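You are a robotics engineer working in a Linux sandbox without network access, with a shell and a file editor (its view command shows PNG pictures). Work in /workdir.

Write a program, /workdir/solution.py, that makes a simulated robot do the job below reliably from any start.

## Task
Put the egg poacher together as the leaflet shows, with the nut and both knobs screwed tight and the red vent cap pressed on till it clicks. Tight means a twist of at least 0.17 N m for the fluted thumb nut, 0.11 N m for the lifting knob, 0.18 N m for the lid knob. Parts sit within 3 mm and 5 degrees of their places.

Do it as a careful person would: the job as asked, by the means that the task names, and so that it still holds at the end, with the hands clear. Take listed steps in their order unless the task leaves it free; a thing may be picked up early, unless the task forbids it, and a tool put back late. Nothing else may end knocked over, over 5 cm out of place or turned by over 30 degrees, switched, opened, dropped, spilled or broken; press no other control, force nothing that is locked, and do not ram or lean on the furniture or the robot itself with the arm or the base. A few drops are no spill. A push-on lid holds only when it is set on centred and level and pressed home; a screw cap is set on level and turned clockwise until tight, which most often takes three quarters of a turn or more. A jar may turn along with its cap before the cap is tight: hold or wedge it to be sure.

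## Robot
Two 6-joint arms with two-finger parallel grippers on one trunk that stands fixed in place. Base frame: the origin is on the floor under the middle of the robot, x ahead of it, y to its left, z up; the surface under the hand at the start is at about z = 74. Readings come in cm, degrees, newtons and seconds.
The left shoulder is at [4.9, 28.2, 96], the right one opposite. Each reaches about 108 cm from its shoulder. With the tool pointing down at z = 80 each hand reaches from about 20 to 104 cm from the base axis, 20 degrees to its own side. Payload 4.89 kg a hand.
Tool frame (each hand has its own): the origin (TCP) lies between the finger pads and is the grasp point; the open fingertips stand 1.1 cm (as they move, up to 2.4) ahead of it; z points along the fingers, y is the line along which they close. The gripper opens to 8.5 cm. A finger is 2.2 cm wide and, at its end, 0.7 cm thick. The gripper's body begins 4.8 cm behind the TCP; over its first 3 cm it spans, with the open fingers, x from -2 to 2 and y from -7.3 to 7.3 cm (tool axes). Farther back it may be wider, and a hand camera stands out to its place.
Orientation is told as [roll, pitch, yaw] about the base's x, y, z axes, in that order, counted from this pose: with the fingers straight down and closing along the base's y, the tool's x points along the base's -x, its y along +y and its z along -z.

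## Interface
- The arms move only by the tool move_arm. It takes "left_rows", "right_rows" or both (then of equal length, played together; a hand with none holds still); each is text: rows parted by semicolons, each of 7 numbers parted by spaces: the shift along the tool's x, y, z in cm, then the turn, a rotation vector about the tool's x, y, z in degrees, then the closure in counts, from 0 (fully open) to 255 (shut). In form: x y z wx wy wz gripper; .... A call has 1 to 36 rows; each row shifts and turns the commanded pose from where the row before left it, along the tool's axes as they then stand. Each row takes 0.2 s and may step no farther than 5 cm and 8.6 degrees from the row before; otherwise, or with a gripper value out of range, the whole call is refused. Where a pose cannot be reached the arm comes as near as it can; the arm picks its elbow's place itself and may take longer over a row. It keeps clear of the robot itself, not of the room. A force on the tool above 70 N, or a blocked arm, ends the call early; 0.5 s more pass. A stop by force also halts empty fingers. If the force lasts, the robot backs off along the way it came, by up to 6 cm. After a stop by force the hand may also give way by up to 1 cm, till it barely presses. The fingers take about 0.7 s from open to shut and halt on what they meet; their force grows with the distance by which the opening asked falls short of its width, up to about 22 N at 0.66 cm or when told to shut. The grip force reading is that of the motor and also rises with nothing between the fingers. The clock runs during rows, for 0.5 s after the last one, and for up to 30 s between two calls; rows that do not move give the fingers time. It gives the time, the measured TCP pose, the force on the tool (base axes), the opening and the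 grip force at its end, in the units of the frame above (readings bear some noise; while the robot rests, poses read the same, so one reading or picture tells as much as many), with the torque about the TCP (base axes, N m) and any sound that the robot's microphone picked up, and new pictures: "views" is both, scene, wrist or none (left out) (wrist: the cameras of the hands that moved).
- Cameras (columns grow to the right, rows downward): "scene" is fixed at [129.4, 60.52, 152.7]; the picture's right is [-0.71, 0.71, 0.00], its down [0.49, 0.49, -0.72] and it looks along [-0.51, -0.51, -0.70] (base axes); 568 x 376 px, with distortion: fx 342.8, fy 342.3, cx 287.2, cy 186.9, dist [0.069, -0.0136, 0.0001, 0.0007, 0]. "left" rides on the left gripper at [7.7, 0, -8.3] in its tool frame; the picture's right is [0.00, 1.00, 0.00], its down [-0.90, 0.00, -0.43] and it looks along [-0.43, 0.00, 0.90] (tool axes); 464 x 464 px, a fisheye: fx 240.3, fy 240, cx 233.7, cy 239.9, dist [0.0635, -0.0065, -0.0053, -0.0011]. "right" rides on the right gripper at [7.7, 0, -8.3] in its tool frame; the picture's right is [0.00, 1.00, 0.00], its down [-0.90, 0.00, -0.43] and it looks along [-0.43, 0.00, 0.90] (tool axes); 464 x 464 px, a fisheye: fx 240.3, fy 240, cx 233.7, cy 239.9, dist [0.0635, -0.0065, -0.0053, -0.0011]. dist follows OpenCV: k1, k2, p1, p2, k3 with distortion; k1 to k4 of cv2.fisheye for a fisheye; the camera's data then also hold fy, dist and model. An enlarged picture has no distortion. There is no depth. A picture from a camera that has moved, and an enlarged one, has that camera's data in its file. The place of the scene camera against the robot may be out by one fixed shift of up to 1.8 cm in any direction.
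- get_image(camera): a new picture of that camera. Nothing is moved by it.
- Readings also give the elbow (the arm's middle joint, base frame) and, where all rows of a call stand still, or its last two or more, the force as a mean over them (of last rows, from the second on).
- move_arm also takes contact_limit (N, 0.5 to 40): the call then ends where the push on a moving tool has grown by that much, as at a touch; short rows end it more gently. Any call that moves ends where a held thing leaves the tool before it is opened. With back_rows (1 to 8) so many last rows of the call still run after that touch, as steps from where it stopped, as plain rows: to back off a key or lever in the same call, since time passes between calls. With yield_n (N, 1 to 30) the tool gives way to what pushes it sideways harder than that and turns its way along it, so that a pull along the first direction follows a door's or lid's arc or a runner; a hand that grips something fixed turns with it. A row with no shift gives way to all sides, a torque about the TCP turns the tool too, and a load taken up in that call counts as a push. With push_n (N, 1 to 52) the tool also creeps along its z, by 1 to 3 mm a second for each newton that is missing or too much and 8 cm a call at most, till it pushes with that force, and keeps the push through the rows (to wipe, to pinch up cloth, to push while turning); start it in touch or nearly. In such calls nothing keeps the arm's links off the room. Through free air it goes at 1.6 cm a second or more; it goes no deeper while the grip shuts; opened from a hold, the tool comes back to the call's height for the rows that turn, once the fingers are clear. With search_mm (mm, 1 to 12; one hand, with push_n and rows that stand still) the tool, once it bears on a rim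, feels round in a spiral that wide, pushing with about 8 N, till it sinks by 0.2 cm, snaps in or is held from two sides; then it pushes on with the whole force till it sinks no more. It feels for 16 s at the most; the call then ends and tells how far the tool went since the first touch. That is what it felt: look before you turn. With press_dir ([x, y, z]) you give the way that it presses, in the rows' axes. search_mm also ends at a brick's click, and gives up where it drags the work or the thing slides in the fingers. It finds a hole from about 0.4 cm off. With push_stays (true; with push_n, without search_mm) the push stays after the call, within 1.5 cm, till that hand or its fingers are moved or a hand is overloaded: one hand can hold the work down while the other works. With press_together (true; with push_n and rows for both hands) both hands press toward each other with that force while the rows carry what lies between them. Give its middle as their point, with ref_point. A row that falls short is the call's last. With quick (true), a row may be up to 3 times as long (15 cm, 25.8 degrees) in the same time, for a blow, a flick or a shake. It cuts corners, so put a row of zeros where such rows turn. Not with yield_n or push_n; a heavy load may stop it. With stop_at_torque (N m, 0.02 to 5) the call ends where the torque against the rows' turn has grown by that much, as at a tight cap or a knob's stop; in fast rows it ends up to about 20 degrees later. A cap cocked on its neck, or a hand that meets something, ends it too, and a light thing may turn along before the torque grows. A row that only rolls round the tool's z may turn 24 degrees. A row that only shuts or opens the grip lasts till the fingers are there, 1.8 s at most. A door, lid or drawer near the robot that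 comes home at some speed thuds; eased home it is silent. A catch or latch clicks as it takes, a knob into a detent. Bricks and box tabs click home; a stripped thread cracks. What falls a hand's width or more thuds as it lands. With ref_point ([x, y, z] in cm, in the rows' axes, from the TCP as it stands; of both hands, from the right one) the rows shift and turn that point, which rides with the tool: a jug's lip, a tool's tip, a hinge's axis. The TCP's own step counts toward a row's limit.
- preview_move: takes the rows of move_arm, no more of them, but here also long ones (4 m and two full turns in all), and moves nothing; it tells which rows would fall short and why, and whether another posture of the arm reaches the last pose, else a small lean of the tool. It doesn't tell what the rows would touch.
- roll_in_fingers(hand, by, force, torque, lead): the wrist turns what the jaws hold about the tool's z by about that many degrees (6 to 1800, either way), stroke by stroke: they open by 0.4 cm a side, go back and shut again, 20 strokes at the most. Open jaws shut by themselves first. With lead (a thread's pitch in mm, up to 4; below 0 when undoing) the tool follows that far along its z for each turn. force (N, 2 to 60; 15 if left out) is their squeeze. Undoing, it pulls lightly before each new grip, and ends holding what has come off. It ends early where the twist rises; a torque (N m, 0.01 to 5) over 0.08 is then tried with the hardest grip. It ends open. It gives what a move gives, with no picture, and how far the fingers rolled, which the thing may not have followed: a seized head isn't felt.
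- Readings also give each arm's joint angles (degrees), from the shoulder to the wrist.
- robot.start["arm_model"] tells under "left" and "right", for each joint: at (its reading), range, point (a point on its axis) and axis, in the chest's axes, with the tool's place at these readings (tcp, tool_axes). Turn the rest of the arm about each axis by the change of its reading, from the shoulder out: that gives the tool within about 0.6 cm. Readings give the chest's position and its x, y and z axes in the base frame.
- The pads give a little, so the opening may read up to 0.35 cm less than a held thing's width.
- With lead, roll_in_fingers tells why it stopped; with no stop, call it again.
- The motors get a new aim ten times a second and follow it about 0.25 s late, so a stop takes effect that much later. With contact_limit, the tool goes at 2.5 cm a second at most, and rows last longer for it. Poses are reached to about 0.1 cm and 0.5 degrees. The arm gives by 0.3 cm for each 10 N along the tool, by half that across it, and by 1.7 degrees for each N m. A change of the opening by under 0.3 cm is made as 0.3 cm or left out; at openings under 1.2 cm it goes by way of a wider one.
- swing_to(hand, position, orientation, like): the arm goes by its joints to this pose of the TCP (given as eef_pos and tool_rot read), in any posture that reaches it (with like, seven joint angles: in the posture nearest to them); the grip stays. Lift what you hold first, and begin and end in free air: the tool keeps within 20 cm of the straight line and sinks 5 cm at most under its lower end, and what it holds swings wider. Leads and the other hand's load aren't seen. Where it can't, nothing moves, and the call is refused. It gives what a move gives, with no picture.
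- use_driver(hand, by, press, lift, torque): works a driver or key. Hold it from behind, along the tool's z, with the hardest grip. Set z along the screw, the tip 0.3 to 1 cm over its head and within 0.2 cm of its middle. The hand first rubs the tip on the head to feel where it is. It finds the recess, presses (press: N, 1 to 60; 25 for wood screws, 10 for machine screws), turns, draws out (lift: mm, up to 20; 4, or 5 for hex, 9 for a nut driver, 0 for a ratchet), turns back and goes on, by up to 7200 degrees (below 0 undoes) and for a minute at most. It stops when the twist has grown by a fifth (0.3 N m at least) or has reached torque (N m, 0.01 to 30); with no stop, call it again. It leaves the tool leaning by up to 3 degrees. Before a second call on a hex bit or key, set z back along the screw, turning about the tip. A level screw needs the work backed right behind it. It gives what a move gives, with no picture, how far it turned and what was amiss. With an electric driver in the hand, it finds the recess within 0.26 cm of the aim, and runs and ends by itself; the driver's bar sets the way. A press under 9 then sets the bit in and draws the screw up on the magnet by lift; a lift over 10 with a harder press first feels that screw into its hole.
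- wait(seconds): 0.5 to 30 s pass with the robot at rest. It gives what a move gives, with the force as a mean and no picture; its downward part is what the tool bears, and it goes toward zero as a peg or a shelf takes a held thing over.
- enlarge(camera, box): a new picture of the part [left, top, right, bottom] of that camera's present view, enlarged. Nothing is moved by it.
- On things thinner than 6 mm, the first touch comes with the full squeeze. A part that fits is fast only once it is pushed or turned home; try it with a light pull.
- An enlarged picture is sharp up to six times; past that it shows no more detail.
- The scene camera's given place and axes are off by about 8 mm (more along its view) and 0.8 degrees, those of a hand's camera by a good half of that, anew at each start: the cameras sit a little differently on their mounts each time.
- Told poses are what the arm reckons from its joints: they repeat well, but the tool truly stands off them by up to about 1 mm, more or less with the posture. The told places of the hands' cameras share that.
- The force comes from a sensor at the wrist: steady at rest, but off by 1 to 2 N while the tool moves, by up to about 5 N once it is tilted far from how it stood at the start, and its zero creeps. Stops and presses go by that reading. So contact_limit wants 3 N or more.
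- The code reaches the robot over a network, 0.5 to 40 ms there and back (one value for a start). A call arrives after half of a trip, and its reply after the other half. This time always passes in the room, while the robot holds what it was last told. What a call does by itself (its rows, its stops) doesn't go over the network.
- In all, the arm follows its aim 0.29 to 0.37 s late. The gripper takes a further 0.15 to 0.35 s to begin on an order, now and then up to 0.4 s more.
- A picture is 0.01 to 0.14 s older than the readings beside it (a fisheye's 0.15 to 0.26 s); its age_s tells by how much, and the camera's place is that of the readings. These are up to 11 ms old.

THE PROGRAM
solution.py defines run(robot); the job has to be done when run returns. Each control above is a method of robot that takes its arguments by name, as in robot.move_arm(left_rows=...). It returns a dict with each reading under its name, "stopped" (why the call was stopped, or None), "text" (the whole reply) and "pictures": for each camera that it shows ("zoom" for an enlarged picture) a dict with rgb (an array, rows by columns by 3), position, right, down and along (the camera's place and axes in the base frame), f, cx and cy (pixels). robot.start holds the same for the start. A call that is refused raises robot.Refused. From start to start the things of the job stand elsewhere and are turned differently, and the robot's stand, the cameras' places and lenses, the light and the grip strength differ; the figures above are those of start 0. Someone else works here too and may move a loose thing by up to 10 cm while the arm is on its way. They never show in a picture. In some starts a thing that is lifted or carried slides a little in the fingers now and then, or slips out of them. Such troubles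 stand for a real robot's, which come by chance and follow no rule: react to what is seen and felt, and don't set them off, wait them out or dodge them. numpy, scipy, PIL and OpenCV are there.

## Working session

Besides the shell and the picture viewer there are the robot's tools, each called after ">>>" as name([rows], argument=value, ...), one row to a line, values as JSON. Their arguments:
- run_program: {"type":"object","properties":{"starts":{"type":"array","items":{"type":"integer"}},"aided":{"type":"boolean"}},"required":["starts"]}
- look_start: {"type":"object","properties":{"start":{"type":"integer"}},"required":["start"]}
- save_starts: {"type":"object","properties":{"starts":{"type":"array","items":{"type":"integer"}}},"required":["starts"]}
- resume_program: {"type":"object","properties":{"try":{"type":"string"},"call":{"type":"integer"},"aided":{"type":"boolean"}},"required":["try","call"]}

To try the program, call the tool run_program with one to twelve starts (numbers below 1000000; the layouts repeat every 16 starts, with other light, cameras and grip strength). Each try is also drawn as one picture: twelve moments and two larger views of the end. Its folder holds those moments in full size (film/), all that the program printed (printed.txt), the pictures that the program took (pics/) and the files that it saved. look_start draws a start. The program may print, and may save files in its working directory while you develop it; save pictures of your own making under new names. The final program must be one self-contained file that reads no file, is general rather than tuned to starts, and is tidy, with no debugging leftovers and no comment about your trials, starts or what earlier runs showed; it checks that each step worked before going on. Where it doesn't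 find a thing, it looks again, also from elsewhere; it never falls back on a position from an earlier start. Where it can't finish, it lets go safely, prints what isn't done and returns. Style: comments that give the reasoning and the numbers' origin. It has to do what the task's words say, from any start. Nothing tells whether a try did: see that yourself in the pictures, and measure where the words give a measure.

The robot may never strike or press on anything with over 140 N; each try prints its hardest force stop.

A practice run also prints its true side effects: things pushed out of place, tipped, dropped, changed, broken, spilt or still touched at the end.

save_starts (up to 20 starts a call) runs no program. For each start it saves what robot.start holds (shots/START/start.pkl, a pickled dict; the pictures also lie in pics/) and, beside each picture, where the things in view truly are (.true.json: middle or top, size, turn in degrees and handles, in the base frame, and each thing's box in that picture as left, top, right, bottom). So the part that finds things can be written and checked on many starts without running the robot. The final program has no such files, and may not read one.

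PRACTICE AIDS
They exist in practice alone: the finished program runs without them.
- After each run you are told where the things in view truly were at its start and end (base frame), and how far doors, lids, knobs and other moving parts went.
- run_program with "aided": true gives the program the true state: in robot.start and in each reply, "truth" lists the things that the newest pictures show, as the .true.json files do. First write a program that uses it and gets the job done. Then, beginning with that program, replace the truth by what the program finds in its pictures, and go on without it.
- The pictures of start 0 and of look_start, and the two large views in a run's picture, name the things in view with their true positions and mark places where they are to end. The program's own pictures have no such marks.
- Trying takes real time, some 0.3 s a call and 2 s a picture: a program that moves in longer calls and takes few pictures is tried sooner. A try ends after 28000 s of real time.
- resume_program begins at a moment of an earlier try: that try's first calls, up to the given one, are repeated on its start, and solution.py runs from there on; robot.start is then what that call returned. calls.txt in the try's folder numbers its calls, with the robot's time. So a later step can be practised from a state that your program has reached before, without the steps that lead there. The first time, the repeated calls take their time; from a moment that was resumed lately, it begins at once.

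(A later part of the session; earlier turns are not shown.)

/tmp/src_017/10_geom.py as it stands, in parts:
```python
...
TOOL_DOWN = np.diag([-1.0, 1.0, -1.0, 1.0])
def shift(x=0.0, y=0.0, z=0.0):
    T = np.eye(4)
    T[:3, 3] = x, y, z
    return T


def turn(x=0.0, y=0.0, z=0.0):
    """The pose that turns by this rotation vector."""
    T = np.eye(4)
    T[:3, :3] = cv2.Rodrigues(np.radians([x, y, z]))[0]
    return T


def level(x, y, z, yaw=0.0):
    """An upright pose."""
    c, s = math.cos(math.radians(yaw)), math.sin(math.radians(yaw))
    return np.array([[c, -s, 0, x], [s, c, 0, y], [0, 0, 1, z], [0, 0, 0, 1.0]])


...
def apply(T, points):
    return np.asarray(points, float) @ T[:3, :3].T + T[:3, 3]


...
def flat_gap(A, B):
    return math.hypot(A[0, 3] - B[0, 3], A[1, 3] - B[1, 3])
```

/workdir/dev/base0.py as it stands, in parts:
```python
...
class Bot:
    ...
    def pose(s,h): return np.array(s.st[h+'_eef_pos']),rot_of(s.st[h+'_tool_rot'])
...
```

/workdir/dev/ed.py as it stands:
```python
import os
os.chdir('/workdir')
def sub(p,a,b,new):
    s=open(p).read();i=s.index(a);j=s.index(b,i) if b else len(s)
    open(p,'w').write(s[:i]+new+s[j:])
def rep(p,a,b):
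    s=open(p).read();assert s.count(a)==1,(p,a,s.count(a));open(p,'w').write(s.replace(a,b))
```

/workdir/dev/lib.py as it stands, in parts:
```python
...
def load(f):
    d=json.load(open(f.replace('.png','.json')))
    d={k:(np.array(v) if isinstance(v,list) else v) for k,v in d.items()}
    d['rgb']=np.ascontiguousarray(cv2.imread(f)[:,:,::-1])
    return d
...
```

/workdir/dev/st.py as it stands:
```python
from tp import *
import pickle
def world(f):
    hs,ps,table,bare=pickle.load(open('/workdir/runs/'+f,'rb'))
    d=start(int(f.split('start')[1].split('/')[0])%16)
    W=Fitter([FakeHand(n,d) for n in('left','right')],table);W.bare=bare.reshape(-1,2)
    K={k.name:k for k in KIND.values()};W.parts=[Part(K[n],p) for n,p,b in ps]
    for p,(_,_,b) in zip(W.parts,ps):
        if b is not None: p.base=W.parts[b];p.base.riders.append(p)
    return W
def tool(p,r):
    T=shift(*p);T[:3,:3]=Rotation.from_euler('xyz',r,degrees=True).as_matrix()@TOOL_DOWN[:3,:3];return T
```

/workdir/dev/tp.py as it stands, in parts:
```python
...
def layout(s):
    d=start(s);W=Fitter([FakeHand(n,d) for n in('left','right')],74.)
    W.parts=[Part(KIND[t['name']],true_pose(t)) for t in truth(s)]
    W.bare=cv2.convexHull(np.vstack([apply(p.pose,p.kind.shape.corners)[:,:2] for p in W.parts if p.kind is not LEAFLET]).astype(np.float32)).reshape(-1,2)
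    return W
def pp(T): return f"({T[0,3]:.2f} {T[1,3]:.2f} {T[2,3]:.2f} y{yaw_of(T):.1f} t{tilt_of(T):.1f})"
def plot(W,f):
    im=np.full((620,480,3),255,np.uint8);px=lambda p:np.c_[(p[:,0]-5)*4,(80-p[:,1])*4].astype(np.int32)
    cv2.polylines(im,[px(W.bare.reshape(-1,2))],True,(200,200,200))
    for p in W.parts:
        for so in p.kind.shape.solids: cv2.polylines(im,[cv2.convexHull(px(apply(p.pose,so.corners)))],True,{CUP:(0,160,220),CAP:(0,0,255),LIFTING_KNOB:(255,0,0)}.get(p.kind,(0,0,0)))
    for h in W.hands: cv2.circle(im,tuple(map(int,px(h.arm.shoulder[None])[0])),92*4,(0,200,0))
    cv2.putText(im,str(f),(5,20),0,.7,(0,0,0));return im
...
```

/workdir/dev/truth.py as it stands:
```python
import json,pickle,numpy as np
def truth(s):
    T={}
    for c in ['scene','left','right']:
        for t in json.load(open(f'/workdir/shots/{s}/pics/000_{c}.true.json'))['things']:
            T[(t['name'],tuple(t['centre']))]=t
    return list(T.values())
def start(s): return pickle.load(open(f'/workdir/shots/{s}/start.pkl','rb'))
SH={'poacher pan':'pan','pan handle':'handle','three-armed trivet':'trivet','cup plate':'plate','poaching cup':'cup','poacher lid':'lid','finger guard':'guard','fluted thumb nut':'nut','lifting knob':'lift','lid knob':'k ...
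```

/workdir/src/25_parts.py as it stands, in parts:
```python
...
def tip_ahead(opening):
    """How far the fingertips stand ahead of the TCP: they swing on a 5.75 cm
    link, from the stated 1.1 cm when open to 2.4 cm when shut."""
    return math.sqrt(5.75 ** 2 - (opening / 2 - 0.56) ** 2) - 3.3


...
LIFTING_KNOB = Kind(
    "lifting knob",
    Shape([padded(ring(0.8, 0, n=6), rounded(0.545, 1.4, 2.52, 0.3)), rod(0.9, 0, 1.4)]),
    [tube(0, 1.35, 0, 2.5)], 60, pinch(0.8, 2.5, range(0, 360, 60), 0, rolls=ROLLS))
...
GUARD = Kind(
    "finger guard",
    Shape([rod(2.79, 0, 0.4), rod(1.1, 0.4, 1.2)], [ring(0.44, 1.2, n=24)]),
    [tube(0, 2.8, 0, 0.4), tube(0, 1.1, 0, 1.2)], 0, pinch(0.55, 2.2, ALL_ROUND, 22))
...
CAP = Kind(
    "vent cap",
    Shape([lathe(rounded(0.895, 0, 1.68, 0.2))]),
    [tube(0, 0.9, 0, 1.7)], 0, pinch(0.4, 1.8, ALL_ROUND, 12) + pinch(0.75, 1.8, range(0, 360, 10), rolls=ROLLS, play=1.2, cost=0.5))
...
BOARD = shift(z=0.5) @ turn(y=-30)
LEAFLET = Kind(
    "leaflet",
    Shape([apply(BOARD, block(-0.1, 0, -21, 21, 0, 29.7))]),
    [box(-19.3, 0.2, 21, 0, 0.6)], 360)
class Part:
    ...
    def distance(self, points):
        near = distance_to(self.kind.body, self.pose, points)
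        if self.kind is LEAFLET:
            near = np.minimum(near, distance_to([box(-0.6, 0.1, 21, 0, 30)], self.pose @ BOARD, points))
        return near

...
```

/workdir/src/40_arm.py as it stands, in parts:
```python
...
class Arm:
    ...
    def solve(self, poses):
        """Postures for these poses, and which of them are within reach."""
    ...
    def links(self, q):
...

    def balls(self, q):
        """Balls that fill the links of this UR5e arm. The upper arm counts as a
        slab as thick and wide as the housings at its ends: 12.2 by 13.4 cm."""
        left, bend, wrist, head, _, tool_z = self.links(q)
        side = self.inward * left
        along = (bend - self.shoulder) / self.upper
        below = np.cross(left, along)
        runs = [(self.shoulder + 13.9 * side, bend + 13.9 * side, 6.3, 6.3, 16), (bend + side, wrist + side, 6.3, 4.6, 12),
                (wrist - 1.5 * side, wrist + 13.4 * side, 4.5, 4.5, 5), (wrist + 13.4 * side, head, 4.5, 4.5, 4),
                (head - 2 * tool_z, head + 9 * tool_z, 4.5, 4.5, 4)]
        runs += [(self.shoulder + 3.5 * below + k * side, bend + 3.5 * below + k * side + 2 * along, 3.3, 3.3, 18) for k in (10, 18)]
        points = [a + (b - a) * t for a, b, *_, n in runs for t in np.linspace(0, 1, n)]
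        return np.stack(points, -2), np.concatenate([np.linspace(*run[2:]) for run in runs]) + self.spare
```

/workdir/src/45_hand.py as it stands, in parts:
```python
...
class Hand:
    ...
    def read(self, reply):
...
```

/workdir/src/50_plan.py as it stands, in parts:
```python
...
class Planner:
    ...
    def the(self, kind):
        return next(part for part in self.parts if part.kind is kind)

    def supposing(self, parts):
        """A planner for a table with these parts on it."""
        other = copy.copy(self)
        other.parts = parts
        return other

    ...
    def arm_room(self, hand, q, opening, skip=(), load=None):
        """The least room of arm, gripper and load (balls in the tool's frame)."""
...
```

```bash
cd /workdir/dev; cat > c5.py <<'EOF'
from st import *
D=[]
for s in (36,37,38):
    W=layout(s)
    for name,ja,elb,q,txt,Lp in pickle.load(open(f'../runs/021_start{s}/probe.pkl','rb')):
        h=W.hands[name=='right']
        edge=apply(Lp@BOARD,[(0,y,29.85) for y in np.linspace(-21,21,169)])
        left,bend,*_=h.arm.links(q);al=(bend-h.arm.shoulder)/h.arm.upper;bel=np.cross(left,al);bel=bel*np.sign(-bel[2])
        e=edge-h.arm.shoulder;E=np.c_[e@al,e@left*h.arm.inward,e@bel];E=E[np.argsort(E[:,1])]
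        mid=E[np.argmin(abs(E[:,1]-13.8))]
        D.append((E,txt))
        print(s,name[0],np.degrees(q[:2]).round(1),ja[:2],'corner',E[0].round(1),'at13.8',mid.round(1),txt[9:50])
pickle.dump(D,open('/tmp/D.pkl','wb'))
EOF
python3 c5.py
```

```text
36 l [ 8.  75.3] [-8.0, 75.3] corner [27.5 17.6  2.7] at13.8 [27.5 17.6  2.7] upper arm leant on something, up to 5 N
36 l [-3.9 74. ] [3.9, 74.0] corner [30.3 11.7  4.1] at13.8 [30.5 13.9  4.2] upper arm leant on something, up to 9 N
36 l [-8.1 73.1] [8.1, 73.0] corner [31.   9.4  4.9] at13.8 [31.6 13.9  5.1] upper arm leant on something, up to 5 N
36 l [-12.   73.1] [12.0, 73.2] corner [31.5  7.3  5. ] at13.8 [32.9 13.9  5.4] upper arm leant on something, up to 7 N
36 l [-16.   71.8] [16.0, 71.9] corner [31.8  5.1  5.9] at13.8 [34.2 13.7  6.7] upper arm leant on something, up to 7 N
36 l [-20.   71.5] [20.0, 71.4] corner [32.   2.8  6.1] at13.8 [35.9 13.9  7.4] upper arm leant on something, up to 8 N
36 l [-24.   71.7] [24.0, 71.7] corner [32.2  0.6  6.1] at13.8 [37.8 13.8  7.9] upper arm leant on something, up to 6 N
36 l [-27.9  72.4] [27.9, 72.3] corner [32.2 -1.7  5.7] at13.8 [40.  13.8  8.1] upper arm leant on something, up to 9 N
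36 l [-32.9  73.1] [32.9, 73.1] corner [32.  -4.5  5.2] at13.8 [43.3 13.8  8.6] upper arm leant on something, up to 10 N
36 r [12.  71.8] [12.0, 71.8] corner [34.3 21.6  6.7] at13.8 [34.3 21.6  6.7]  upper arm leant on something, up to 5 N
36 r [15.9 71.4] [15.9, 71.4] corner [35.6 19.1  7.4] at13.8 [35.6 19.1  7.4]  upper arm leant on something, up to 7 N
36 r [20.  71.7] [20.0, 71.6] corner [36.8 16.5  7.6] at13.8 [36.8 16.5  7.6]  upper arm leant on something, up to 12 N
36 r [24. 72.] [24.0, 72.0] corner [37.8 13.9  7.8] at13.8 [37.8 13.9  7.8]  upper arm leant on something, up to 10 N
36 r [28.  72.5] [28.0, 72.5] corner [38.8 11.1  7.6] at13.8 [40.1 13.8  8.1]  upper arm leant on something, up to 5 N
36 r [33.  73.8] [33.0, 73.9] corner [39.7  7.7  7. ] at13.8 [43.5 13.8  8.1]  upper arm leant on something, up to 11 N
37 l [ 8.  76.7] [-8.0, 76.7] corner [35.  22.1  3.8] at13.8 [35.  22.1  3.8] upper arm leant on something, up to 8 N
37 l [ 3.9 73.1] [-3.9, 73.2] corner [36.2 19.6  6.5] at13.8 [36.2 19.6  6.5] upper arm leant on something, up to 19 N
37 l [-0.  71.5] [0.0, 71.5] corner [37.2 17.   7.9] at13.8 [37.2 17.   7.9] upper arm leant on something, up to 6 N
37 l [-4.  71.7] [4.0, 71.8] corner [38.2 14.4  8.1] at13.8 [38.2 14.4  8.1] upper arm leant on something, up to 12 N
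37 l [-8.  72.4] [8.0, 72.6] corner [39.2 11.6  7.8] at13.8 [39.5 13.8  7.9] upper arm leant on something, up to 22 N
37 l [-12.   72.5] [12.0, 72.6] corner [39.9  8.8  8. ] at13.8 [40.9 13.9  8.3] upper arm leant on something, up to 7 N
37 l [-16.   73.2] [16.0, 73.3] corner [40.5  5.9  7.6] at13.8 [42.6 13.9  8.3] upper arm leant on something, up to 6 N
37 l [-20.   74.6] [20.0, 74.6] corner [40.9  3.1  6.8] at13.8 [44.7 13.9  7.8] upper arm leant on something, up to 12 N
37 l [-24.   75.5] [24.0, 75.5] corner [41.1  0.2  6.2] at13.8 [46.9 13.7  7.7] forearm leant on something, up to 5 N
37 l [-28.   75.3] [28.0, 75.3] corner [41.  -2.7  6.3] at13.8 [49.6 13.8  8.5] forearm leant on something, up to 7 N
37 l [-33.  75.] [33.0, 75.0] corner [40.6 -6.3  6.4] at13.8 [53.3 13.8  9.8] forearm leant on something, up to 7 N
37 r [ 4.  75.5] [4.0, 75.5] corner [39.2 22.3  5.7] at13.8 [39.2 22.3  5.7]  upper arm leant on something, up to 11 N
37 r [ 8.  73.4] [8.0, 73.4] corner [40.4 19.5  7.5] at13.8 [40.4 19.5  7.5]  upper arm leant on something, up to 9 N
37 r [12.1 73.6] [12.0, 73.6] corner [41.6 16.6  7.8] at13.8 [41.6 16.6  7.8]  upper arm leant on something, up to 14 N
37 r [16.  74.2] [16.0, 74.3] corner [42.7 13.6  7.6] at13.8 [42.8 13.9  7.6]  upper arm leant on something, up to 13 N
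37 r [20.  74.7] [20.0, 74.7] corner [43.6 10.6  7.4] at13.8 [44.7 13.9  7.7]  upper arm leant on something, up to 8 N
37 r [24.  76.6] [24.0, 76.7] corner [44.4  7.5  6.1] at13.8 [47.2 13.9  6.8]  upper arm leant on something, up to 10 N
37 r [28.  76.2] [28.0, 76.3] corner [44.8  4.4  6.5] at13.8 [49.7 13.9  7.7]  forearm leant on something, up to 12 N
37 r [33.  74.7] [33.1, 74.8] corner [44.8  0.4  7.8] at13.8 [53.2 13.8 10.1]  forearm leant on something, up to 5 N
38 l [-8.  74.8] [8.0, 74.9] corner [37.8 21.8  5.8] at13.8 [37.8 21.8  5.8] upper arm leant on something, up to 13 N
38 l [-12.   72.6] [12.0, 72.6] corner [39.  19.1  7.7] at13.8 [39.  19.1  7.7] upper arm leant on something, up to 8 N
38 l [-16.1  72.5] [16.1, 72.5] corner [40.1 16.3  8.1] at13.8 [40.1 16.3  8.1] upper arm leant on something, up to 12 N
38 l [-20.  73.] [20.0, 73.0] corner [41.2 13.4  8. ] at13.8 [41.4 13.9  8.1] upper arm leant on something, up to 8 N
38 l [-24.   73.6] [24.0, 73.6] corner [42.1 10.5  7.8] at13.8 [43.5 13.9  8.3] upper arm leant on something, up to 7 N
38 l [-28.   75.1] [28.0, 75.1] corner [42.9  7.5  6.9] at13.8 [46.2 13.9  7.8] upper arm leant on something, up to 8 N
38 l [-33.   75.8] [33.0, 75.8] corner [43.4  3.7  6.5] at13.8 [49.8 13.7  8.1] forearm leant on something, up to 8 N
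38 r [-8.  83.4] [-8.0, 83.4] corner [32.5 19.8 -0.6] at13.8 [32.5 19.8 -0.6]  upper arm leant on something, up to 5 N
38 r [-4.  75.2] [-4.0, 75.2] corner [33.5 17.4  4.4] at13.8 [33.5 17.4  4.4]  upper arm leant on something, up to 4 N
38 r [-0.  73.2] [0.0, 73.2] corner [34.4 15.1  5.8] at13.8 [34.4 15.1  5.8]  upper arm leant on something, up to 8 N
38 r [ 4.1 72.2] [4.1, 72.2] corner [35.2 12.6  6.7] at13.8 [35.3 13.8  6.8]  upper arm leant on something, up to 9 N
38 r [ 8.  71.5] [8.0, 71.5] corner [35.9 10.1  7.4] at13.8 [36.4 13.9  7.6]  upper arm leant on something, up to 5 N
38 r [12.  71.5] [12.0, 71.6] corner [36.5  7.6  7.6] at13.8 [37.7 13.7  8. ]  upper arm leant on something, up to 14 N
38 r [16.  71.8] [16.0, 71.7] corner [36.9  5.   7.6] at13.8 [39.3 13.9  8.4]  upper arm leant on something, up to 4 N
38 r [19.9 72.4] [19.9, 72.3] corner [37.2  2.4  7.3] at13.8 [41.2 13.9  8.5]  upper arm leant on something, up to 6 N
38 r [24. 73.] [24.0, 72.9] corner [37.4 -0.3  6.9] at13.8 [43.4 13.8  8.7]  upper arm leant on something, up to 5 N
38 r [28.  74.5] [28.0, 74.5] corner [37.5 -2.9  5.9] at13.8 [46.1 13.8  8.2]  upper arm leant on something, up to 15 N
38 r [32.9 75.7] [32.9, 75.6] corner [37.2 -6.2  5. ] at13.8 [49.7 13.8  8.2]  forearm leant on something, up to 4 N
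```

```bash
cd /workdir/dev; cat > c6.py <<'EOF'
from st import *
from scipy.optimize import least_squares
D=pickle.load(open('/tmp/D.pkl','rb'))
def seg(E,a,b):
    a,b=np.array(a),np.array(b);t=np.clip((E-a)@(b-a)/((b-a)@(b-a)),0,1)
    return np.linalg.norm(E-a-t[:,None]*(b-a),axis=1).min()
U=[(E,t) for E,t in D if 'upper' in t]
def res(p):
    return np.array([min(seg(E,(0,p[5],0),(40,p[5],0))-p[0],seg(E,(p[1],p[2],p[6]),(p[1],p[3],p[6]))-p[4]) for E,t in U])
r=least_squares(res,[5,41,8,16,8.2,13.8,0],loss='soft_l1',f_scale=0.2)
print(r.x.round(2));print(res(r.x).round(1))
for (E,t),v in zip(U,res(r.x)):
    if abs(v)>.35: print(E[0].round(1),v.round(2))
for E,t in D:
    if 'fore' in t: print(E[0].round(1),round(seg(E,(r.x[1],r.x[2],0),(r.x[1],r.x[3],0)),2),round(seg(E,(42.8,-3,0),(42.8,10,0)),2))
EOF
python3 c6.py
```

```text
[ 4.64 39.77 10.29 16.63  8.06 13.88  0.06]
[ 0.  -0.5  0.4  0.3  0.3  0.2  0.  -0.4 -0.3  1.8  0.7  0.1 -0.1 -0.4
 -0.7  0.1 -0.2  0.2  0.1 -0.3 -0.   0.   0.  -0.1 -0.1 -0.2 -0.   0.2
  0.  -0.1 -0.   0.   0.   0.  -0.  -0.1 -0.4 -0.2 -0.1  0.2  0.1  0.
 -0.   0.2  0.3]
[30.3 11.7  4.1] -0.45
[31.   9.4  4.9] 0.42
[32.2 -1.7  5.7] -0.4
[34.3 21.6  6.7] 1.84
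[35.6 19.1  7.4] 0.73
[38.8 11.1  7.6] -0.42
[39.7  7.7  7. ] -0.73
[33.5 17.4  4.4] -0.41
[41.1  0.2  6.2] 8.78 6.4
[41.  -2.7  6.3] 10.36 6.53
[40.6 -6.3  6.4] 12.63 6.91
[44.8  4.4  6.5] 9.88 6.81
[44.8  0.4  7.8] 12.76 8.01
[43.4  3.7  6.5] 9.6 6.55
[37.2 -6.2  5. ] 9.61 6.24
```

```bash
cd /workdir; cat > /tmp/e2.py <<'EOF'
exec(open('/workdir/dev/ed.py').read())
sub('src/40_arm.py','    def balls(self, q):','        points = [a +','''    def balls(self, q):
        """Balls that fill the links of this UR5e arm. The housing at the elbow is
        its bulkiest piece, and the one that comes nearest to the leaflet."""
        left, bend, wrist, head, _, tool_z = self.links(q)
        side = self.inward * left
        housing = bend + (self.shoulder - bend) * 3 / self.upper
        runs = [(self.shoulder + 13.9 * side, bend + 13.9 * side, 5.3, 5.3, 18), (housing + 10 * side, housing + 17 * side, 8.3, 8.3, 4),
                (bend, bend + 8 * side, 6.9, 6.9, 3), (bend + side, wrist + side, 6.3, 4.8, 12),
                (wrist - 1.5 * side, wrist + 13.4 * side, 5, 5, 5), (wrist + 13.4 * side, head, 5, 5, 4),
                (head - 2 * tool_z, head + 9 * tool_z, 4.8, 4.5, 4)]
''')
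EOF
python3 /tmp/e2.py; cd dev; (python3 tp.py 0 1 2 3 4 5 6 7 > /tmp/a.txt &  python3 tp.py 8 9 10 11 12 13 14 15 > /tmp/b.txt; wait); cat /tmp/a.txt /tmp/b.txt
```

```text
0 handle:L1.1 liftin:L2.1>L cup:L0.7 cup:L0.9>L lid:R0.5 vent c:L0.2 12s
1 handle:[cup]L>L 10s
2 handle:L0.2 trivet:L0.5 cup:L0.7 cup:L>R0.5 cup:L2.0(6.6)>R lid:[vent c]R1.2>R vent c:R0.2 20s
3 handle:L1.2 cup:L0.7 cup:R0.7 cup:L0.7>L vent c:L0.5 10s
4 handle:[cup]L>L cup:L0.7 vent c:R0.5 13s
5 handle:[cup]L>L0.5 nut:L0.5>L cup:L0.7 cup:L0.9>L vent c:L0.2 19s
6 cup:L0.5 cup:L0.7 vent c:FAIL[99. -6.] 7s
7 liftin:FAIL[107.  48.] cup:L0.7 cup:L1.0>L0.7 cup:L3.2(11.3)>L0.5 lid:R0.7 vent c:L0.9>L0.2 21s
8 cup:L0.7 14s
9 handle:[cup]L>L2.3(6.4)>L plate:L0.2 liftin:L0.5>L cup:L0.7 cup:L0.9 lid:[vent c]R3.5(9.6)>R0.5 vent c:L0.2 24s
10 cup:L1.6>L finger:FAIL[96.  0.] vent c:L1.3>L 13s
11 handle:R0.7 cup:L0.7 cup:R0.7 11s
12 handle:L0.2 nut:L1.3>R cup:L0.7 vent c:R0.7>R 9s
13 handle:[cup]L>L cup:L0.7 24s
14  15s
15 handle:R3.1(7.3)>L nut:L0.2>L cup:L0.5>L0.5 cup:L1.8(6.3)>L0.7 vent c:L0.5 13s
```

```bash
cd /workdir/dev; cat > c7.py <<'EOF'
from st import *
def best(s,kind,floor,width,k=0):
    W=layout(s);part=sorted([p for p in W.parts if p.kind is kind],key=lambda p:-p.pose[0,3])[k]
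    print(s,kind.name,pp(part.pose),'leaflet',pp(W.the(LEAFLET).pose),[(p.kind.name,p.pose[:2,3].round().tolist()) for p in W.parts if p is not part and flat_gap(p.pose,part.pose)<22])
    for h in W.hands:
      for roll in (0,8,-8,15,-15,25,-25):
        C=list(itertools.product(range(-90,91,5),range(0,71,3)))
        T=np.array([level(part.pose[0,3],part.pose[1,3],74+floor+1.1*math.sin(math.radians(l))+width/2*abs(math.sin(math.radians(roll))),a)@turn(y=-l)@turn(x=roll)@TOOL_DOWN@shift(z=-tip_ahead(width)) for a,l in C])
        q,ok=h.arm.solve(T)
        if not ok.any(): continue
        P=W.supposing([W.the(LEAFLET)])
        r=np.where(ok,P.arm_room(h,q,width+1.6,[part]),-99);k=r.argmax()
        good=[C[i] for i in np.nonzero(r>0.3)[0]]
        print('  ',h.name,'roll',roll,'best',C[k],r[k].round(2),np.degrees(q[k,:3]).round(0),len(good),min(good,key=lambda c:c[1]) if good else '')
best(6,CAP,0.4,1.8);best(7,LIFTING_KNOB,0.8,2.5);best(10,GUARD,0.55,2.2)
EOF
python3 c7.py
```

```text
6 vent cap (98.90 -6.40 74.00 y-90.0 t0.0) leaflet (55.55 -5.90 74.00 y-0.0 t0.0) []
   left roll 0 best (5, 63) -2.81 [-27.  97.  11.] 0 
   left roll 8 best (-5, 63) -2.85 [-27.  95.  14.] 0 
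   left roll -8 best (15, 60) -2.98 [-27.  95.  13.] 0 
   left roll 15 best (-15, 66) -3.46 [-26.  96.  16.] 0 
   left roll -15 best (20, 63) -3.0 [-27.  95.  15.] 0 
   left roll 25 best (-25, 63) -2.93 [-27.  96.  15.] 0 
   left roll -25 best (30, 63) -2.93 [-27.  96.  15.] 0 
   right roll 0 best (25, 39) -0.01 [11. 71. 50.] 0 
   right roll 8 best (15, 39) 0.06 [10. 71. 50.] 0 
   right roll -8 best (40, 39) 0.06 [10. 71. 50.] 0 
   right roll 15 best (0, 36) 0.1 [11. 71. 50.] 0 
   right roll -15 best (50, 36) 0.1 [11. 71. 50.] 0 
   right roll 25 best (-15, 33) 0.15 [11. 71. 51.] 0 
   right roll -25 best (65, 33) 0.14 [11. 71. 51.] 0 
7 lifting knob (107.40 47.90 74.00 y71.0 t0.0) leaflet (63.65 14.00 74.00 y-0.0 t0.0) [('cup', [109.0, 30.0])]
   left roll 0 best (-50, 57) -1.24 [23. 88. 20.] 0 
   left roll 8 best (-60, 57) -1.16 [23. 88. 19.] 0 
   left roll -8 best (-40, 57) -1.24 [23. 87. 21.] 0 
   left roll 15 best (-70, 57) -0.89 [24. 90. 15.] 0 
   left roll -15 best (-35, 57) -0.87 [24. 90. 14.] 0 
   left roll 25 best (-80, 57) -1.05 [24. 89. 18.] 0 
   left roll -25 best (-20, 57) -1.05 [24. 88. 22.] 0 
10 finger guard (95.60 0.10 74.00 y-89.0 t0.0) leaflet (53.65 4.00 74.00 y-0.0 t0.0) [('pan', [75.0, -1.0]), ('lifting knob', [92.0, 19.0])]
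   left roll 0 best (-30, 39) 0.62 [-15.  70.  52.] 17 (-40, 36)
   left roll 8 best (-45, 39) 0.69 [-14.  70.  52.] 25 (-50, 33)
   left roll -8 best (-20, 39) 0.69 [-14.  70.  52.] 23 (-20, 33)
   left roll 15 best (-55, 36) 0.76 [-15.  70.  52.] 29 (-65, 30)
   left roll -15 best (-5, 36) 0.76 [-15.  70.  52.] 28 (-5, 30)
   left roll 25 best (-70, 33) 0.81 [-15.  70.  53.] 36 (-85, 21)
   left roll -25 best (10, 33) 0.81 [-14.  70.  53.] 37 (20, 21)
   right roll 0 best (30, 39) 0.62 [15. 70. 52.] 17 (20, 36)
   right roll 8 best (15, 39) 0.72 [15. 70. 52.] 22 (10, 33)
   right roll -8 best (40, 39) 0.71 [15. 70. 52.] 24 (35, 33)
   right roll 15 best (5, 36) 0.78 [15. 70. 51.] 28 (-5, 30)
   right roll -15 best (55, 36) 0.76 [15. 70. 51.] 26 (50, 30)
   right roll 25 best (-15, 30) 0.83 [15. 70. 51.] 38 (-25, 21)
   right roll -25 best (70, 33) 0.82 [15. 70. 53.] 38 (80, 21)
```

```bash
cd /workdir/dev; cat > c8.py <<'EOF'
from st import *
def best(s,kind,floor,width,ahead0,minel=11,rolls=(0,15,-15)):
    W=layout(s);part=sorted([p for p in W.parts if p.kind is kind],key=lambda p:-p.pose[0,3])[0]
    for h in W.hands:
      for roll in rolls:
        C=list(itertools.product(range(-100,101,3),range(0,76,2)))
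        T=np.array([level(part.pose[0,3],part.pose[1,3],74+floor+1.1*math.sin(math.radians(l))+width/2*abs(math.sin(math.radians(roll))),a)@shift(1.1*math.cos(math.radians(l))-1.1+ahead0)@turn(y=-l)@turn(x=roll)@TOOL_DOWN@shift(z=-tip_ahead(width)) for a,l in C])
        q,ok=h.arm.solve(T);ok=q[:,2]>math.radians(minel)
        if not ok.any(): continue
        P=W.supposing([W.the(LEAFLET)])
        r=np.where(ok,P.arm_room(h,q,width+1.6,[part]),-99);k=r.argmax()
        if r[k]<-2: continue
        pts,rad=h.arm.balls(q[k]);d=W.the(LEAFLET).distance(pts)-rad
        print(s,kind.name,floor,ahead0,minel,h.name,'roll',roll,'best',C[k],r[k].round(2),np.degrees(q[k,:5]).round(0),'leaf',d.min().round(2),d.argmin(),'table',(pts[:,2]-rad-74).min().round(2))
for fl,ah,me in((0.8,0.6,11),(1.2,0.6,11),(1.2,0.6,5),(1.2,0.2,5)): best(7,LIFTING_KNOB,fl,2.5,ah,me)
for fl,ah in((0.4,0.6),(0.75,0.6),(0.75,0.2)): best(6,CAP,fl,1.8,ah)
W=layout(7);cv2.imwrite('../pics/m.png',np.hstack([plot(layout(s),s) for s in (7,6,10)]))
EOF
python3 c8.py
```

```text
7 lifting knob 0.8 0.6 11 left roll 0 best (-52, 58) -1.21 [ 24.  90.  15. -22. -55.] leaf -0.96 21 table 6.56
7 lifting knob 0.8 0.6 11 left roll 15 best (-70, 56) -1.08 [ 23.  89.  15. -21. -55.] leaf -1.08 21 table 7.05
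7 lifting knob 0.8 0.6 11 left roll -15 best (-34, 56) -1.08 [ 23.  89.  15. -21. -55.] leaf -1.08 21 table 7.05
7 lifting knob 1.2 0.6 11 left roll 0 best (-52, 58) -0.99 [ 24.  89.  16. -22. -55.] leaf -0.99 21 table 6.96
7 lifting knob 1.2 0.6 11 left roll 15 best (-70, 58) -0.81 [ 24.  90.  15. -22. -57.] leaf -0.81 21 table 6.97
7 lifting knob 1.2 0.6 11 left roll -15 best (-34, 58) -0.89 [ 24.  89.  17. -23. -56.] leaf -0.89 21 table 6.97
7 lifting knob 1.2 0.6 5 left roll 0 best (-52, 58) -0.99 [ 24.  89.  16. -22. -55.] leaf -0.99 21 table 6.96
7 lifting knob 1.2 0.6 5 left roll 15 best (-70, 58) -0.81 [ 24.  90.  15. -22. -57.] leaf -0.81 21 table 6.97
7 lifting knob 1.2 0.6 5 left roll -15 best (-37, 58) -0.7 [ 24.  93.   6. -19. -57.] leaf -0.43 21 table 6.97
7 lifting knob 1.2 0.2 5 left roll 0 best (-55, 56) -0.64 [ 24.  93.   5. -16. -54.] leaf -0.64 21 table 7.46
7 lifting knob 1.2 0.2 5 left roll 15 best (-70, 58) -0.7 [ 24.  89.  16. -21. -57.] leaf -0.64 21 table 6.97
7 lifting knob 1.2 0.2 5 left roll -15 best (-37, 56) -0.65 [ 24.  91.   9. -17. -56.] leaf -0.65 21 table 7.45
6 vent cap 0.4 0.6 11 right roll 0 best (26, 40) -0.35 [ 11.  72.  49. -39.  10.] leaf -0.35 19 table 10.13
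6 vent cap 0.4 0.6 11 right roll 15 best (2, 38) -0.24 [ 11.  71.  50. -39.  10.] leaf -0.24 19 table 10.24
6 vent cap 0.4 0.6 11 right roll -15 best (50, 38) -0.21 [ 11.  71.  50. -39.  10.] leaf -0.21 19 table 10.24
6 vent cap 0.75 0.6 11 right roll 0 best (26, 40) -0.14 [ 11.  71.  50. -39.  10.] leaf -0.14 19 table 10.48
6 vent cap 0.75 0.6 11 right roll 15 best (2, 38) -0.03 [ 11.  71.  50. -39.  10.] leaf -0.03 19 table 10.59
6 vent cap 0.75 0.6 11 right roll -15 best (50, 38) -0.0 [ 11.  71.  50. -39.  10.] leaf -0.0 19 table 10.59
6 vent cap 0.75 0.2 11 right roll 0 best (26, 40) 0.26 [ 11.  71.  51. -39.  10.] leaf 0.26 18 table 10.48
6 vent cap 0.75 0.2 11 right roll 15 best (2, 38) 0.34 [ 11.  71.  51. -39.  10.] leaf 0.34 18 table 10.59
6 vent cap 0.75 0.2 11 right roll -15 best (50, 38) 0.34 [ 10.  71.  51. -39.  10.] leaf 0.34 18 table 10.59
```

View /workdir/pics/m.png

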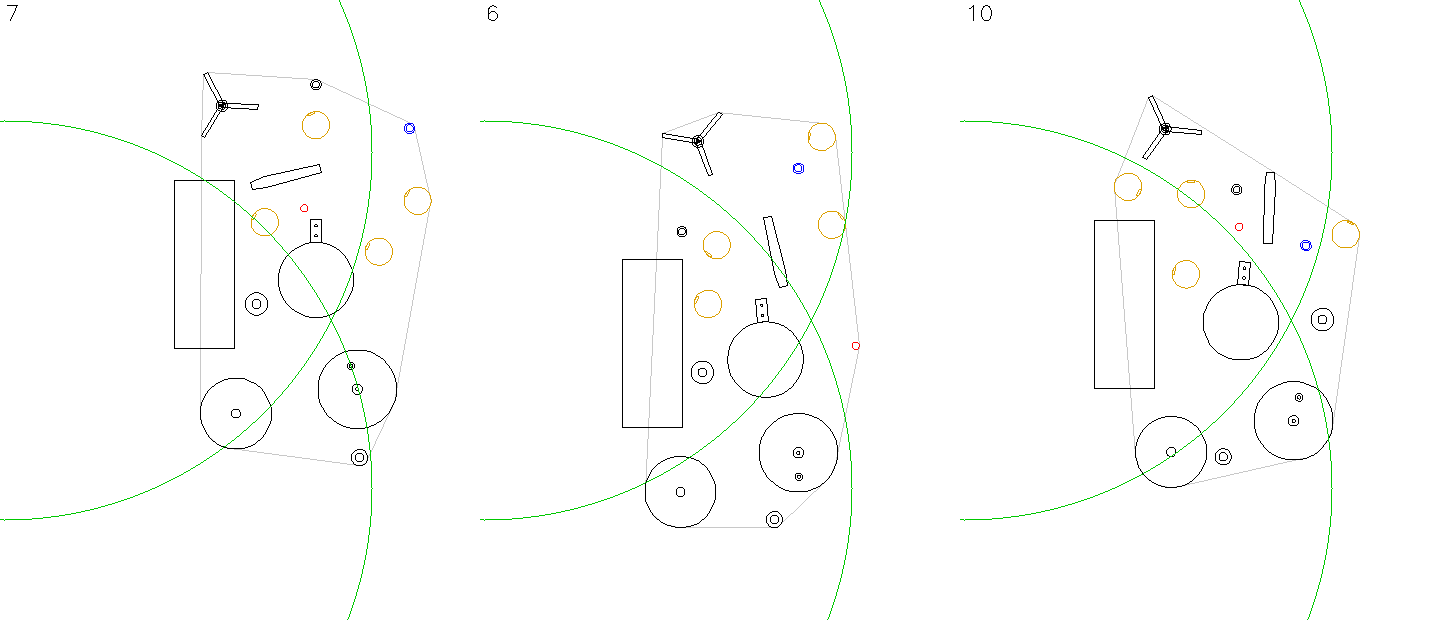

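```bash
cd /workdir
python3 - <<'EOF'
import re,glob,collections
D=collections.defaultdict(list)
for f in sorted(glob.glob('/workdir/runs/01[89]*/log.txt')):
    last=None
    for l in open(f):
        m=re.match(r'see (\w+) ([a-z ]+) \(.*share ([\d.]+)',l)
        if not m: continue
        if m[1]=='take': last=float(m[3])
        if m[1]=='see_hold': D['hold '+m[2]].append(round(float(m[3])/last,2))
        else: D[m[1]+' '+m[2]].append(float(m[3]))
for k in sorted(D): v=sorted(D[k]);print(k,len(v),v[:7],v[len(v)//2])
EOF
python3 -c "
import json;print(json.load(open('/workdir/shots/37/pics/000_scene.true.json'))['things'][4])"
```

```text
find_again cup 10 [0.93, 0.95, 0.95, 0.95, 0.96, 0.97, 0.98] 0.97
find_again nut 31 [0.31, 0.32, 0.33, 0.35, 0.38, 0.39, 0.39] 0.48
find_again vent cap 8 [0.32, 0.49, 0.54, 0.7, 0.72, 0.73, 0.79] 0.72
hold cup 37 [0.24, 0.36, 0.39, 0.43, 0.44, 0.53, 0.75] 1.01
hold finger guard 5 [0.94, 0.98, 0.98, 0.98, 1.02] 0.98
hold handle 47 [0.8, 0.88, 0.88, 0.89, 0.91, 0.91, 0.91] 0.98
hold lid 27 [0.31, 0.34, 0.35, 0.35, 0.36, 0.37, 0.38] 0.79
hold lid knob 5 [1.18, 1.42, 1.49, 1.53, 1.71] 1.49
hold lifting knob 5 [0.78, 0.85, 0.85, 0.86, 0.87] 0.85
hold nut 14 [0.53, 0.56, 0.69, 0.71, 0.8, 0.83, 0.83] 0.84
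hold plate 8 [0.87, 0.9, 0.94, 0.94, 0.95, 0.96, 0.97] 0.95
hold trivet 8 [0.79, 0.82, 0.84, 0.93, 0.96, 0.96, 0.98] 0.96
hold vent cap 3 [0.94, 1.0, 1.0] 1.0
insert lid 13 [0.53, 0.54, 0.6, 0.67, 0.7, 0.7, 0.74] 0.74
insert pan 64 [0.44, 0.52, 0.52, 0.53, 0.58, 0.6, 0.6] 0.69
insert plate 25 [0.44, 0.73, 0.75, 0.78, 0.79, 0.79, 0.8] 0.83
insert trivet 5 [0.83, 0.86, 0.87, 0.91, 0.91] 0.87
inspect cup 22 [0.79, 0.79, 0.88, 0.91, 0.91, 0.91, 0.93] 0.96
inspect finger guard 5 [0.59, 0.79, 0.81, 0.81, 0.81] 0.81
inspect handle 9 [0.23, 0.25, 0.25, 0.25, 0.44, 0.65, 0.75] 0.44
inspect lid 20 [0.65, 0.67, 0.68, 0.69, 0.7, 0.76, 0.8] 0.83
inspect lid knob 8 [0.99, 0.99, 0.99, 0.99, 0.99, 0.99, 0.99] 0.99
inspect lifting knob 8 [0.91, 0.91, 0.92, 0.93, 0.93, 0.94, 0.95] 0.93
inspect nut 5 [0.47, 0.59, 0.6, 0.76, 0.85] 0.6
inspect pan 42 [0.54, 0.56, 0.61, 0.65, 0.67, 0.67, 0.68] 0.78
inspect plate 35 [0.71, 0.74, 0.77, 0.78, 0.84, 0.85, 0.86] 0.89
inspect trivet 10 [0.7, 0.75, 0.76, 0.76, 0.85, 0.86, 0.87] 0.86
inspect vent cap 2 [0.46, 1.0] 1.0
put_down cup 4 [0.86, 0.96, 0.97, 0.97] 0.97
put_down handle 4 [0.94, 0.95, 0.95, 0.97] 0.95
put_down lid 2 [0.62, 0.78] 0.78
put_down nut 2 [0.71, 0.72] 0.72
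square_up lid 2 [0.75, 0.9] 0.9
square_up plate 2 [0.83, 0.9] 0.9
take cup 63 [0.02, 0.55, 0.62, 0.72, 0.74, 0.75, 0.77] 0.94
take finger guard 10 [0.81, 0.82, 0.83, 0.84, 0.85, 0.86, 0.92] 0.86
take handle 26 [0.71, 0.72, 0.76, 0.83, 0.84, 0.85, 0.85] 0.93
take lid 14 [0.76, 0.78, 0.79, 0.79, 0.82, 0.83, 0.83] 0.83
take lid knob 10 [0.53, 0.53, 0.55, 0.56, 0.65, 0.69, 0.75] 0.69
take lifting knob 10 [0.93, 0.95, 0.95, 0.96, 0.97, 0.98, 0.98] 0.98
take nut 24 [0.29, 0.33, 0.4, 0.55, 0.56, 0.57, 0.6] 0.74
take plate 10 [0.65, 0.87, 0.88, 0.91, 0.92, 0.95, 0.97] 0.95
take trivet 10 [0.88, 0.91, 0.91, 0.93, 0.93, 0.93, 0.93] 0.93
take vent cap 19 [0.26, 0.27, 0.32, 0.36, 0.43, 0.63, 0.63] 1.0
{'name': 'poaching cup', 'centre': [66.4, 18.2, 76.4], 'size': [6.8, 6.8, 4.8], 'yaw': 168.0, 'tilt': 0, 'foot_top_z': [74.0, 78.8], 'box': [286, 130, 305, 151]}
```

```bash
cd /workdir; wc -l src/*; ls dev runs
```

```text
   12 src/00_head.py
   75 src/10_geom.py
  141 src/20_shape.py
  205 src/25_parts.py
  227 src/30_view.py
  120 src/35_find.py
  101 src/40_arm.py
  155 src/45_hand.py
  268 src/50_plan.py
  216 src/60_work.py
  100 src/70_fit.py
  329 src/80_job.py
 1949 total
dev:
base0.py
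c1.py
c2.py
c3.py
c4.py
c5.py
c6.py
c7.py
c8.py
e1.py
e2.py
e3.py
e4.py
e5.py
ed.py
g1.py
g2.py
g3.py
g4.py
g5.py
g6.py
g7.py
g8.py
hook.py
ih.py
lay.py
leaf.py
lf.py
lg.sh
lib.py
mont.py
mounts.pkl
resume.txt
s1.py
s2.py
s3.py
st.py
survey
sv.py
t1.py
tp.py
tr.py
truth.py
x1.py
x2.py
x3.py
x4.py
x5.py
x6.py
x7.py
xl.py

runs:
002_start0
003_start0
004_start0
005_start0
006_start0
007_start0
008_start14
009_start14
010_start14
011_start14
012_start14
013_start14
014_start14
015_start16
015_start17
015_start18
015_start19
016_start19
016_start20
016_start21
016_start22
016_start23
016_start24
016_start25
016_start26
016_start27
016_start29
016_start31
017_start28
017_start30
018_start32
018_start33
018_start34
018_start35
018_start36
018_start46
019_start37
019_start38
019_start43
019_start45
021_start36
021_start37
021_start38
```

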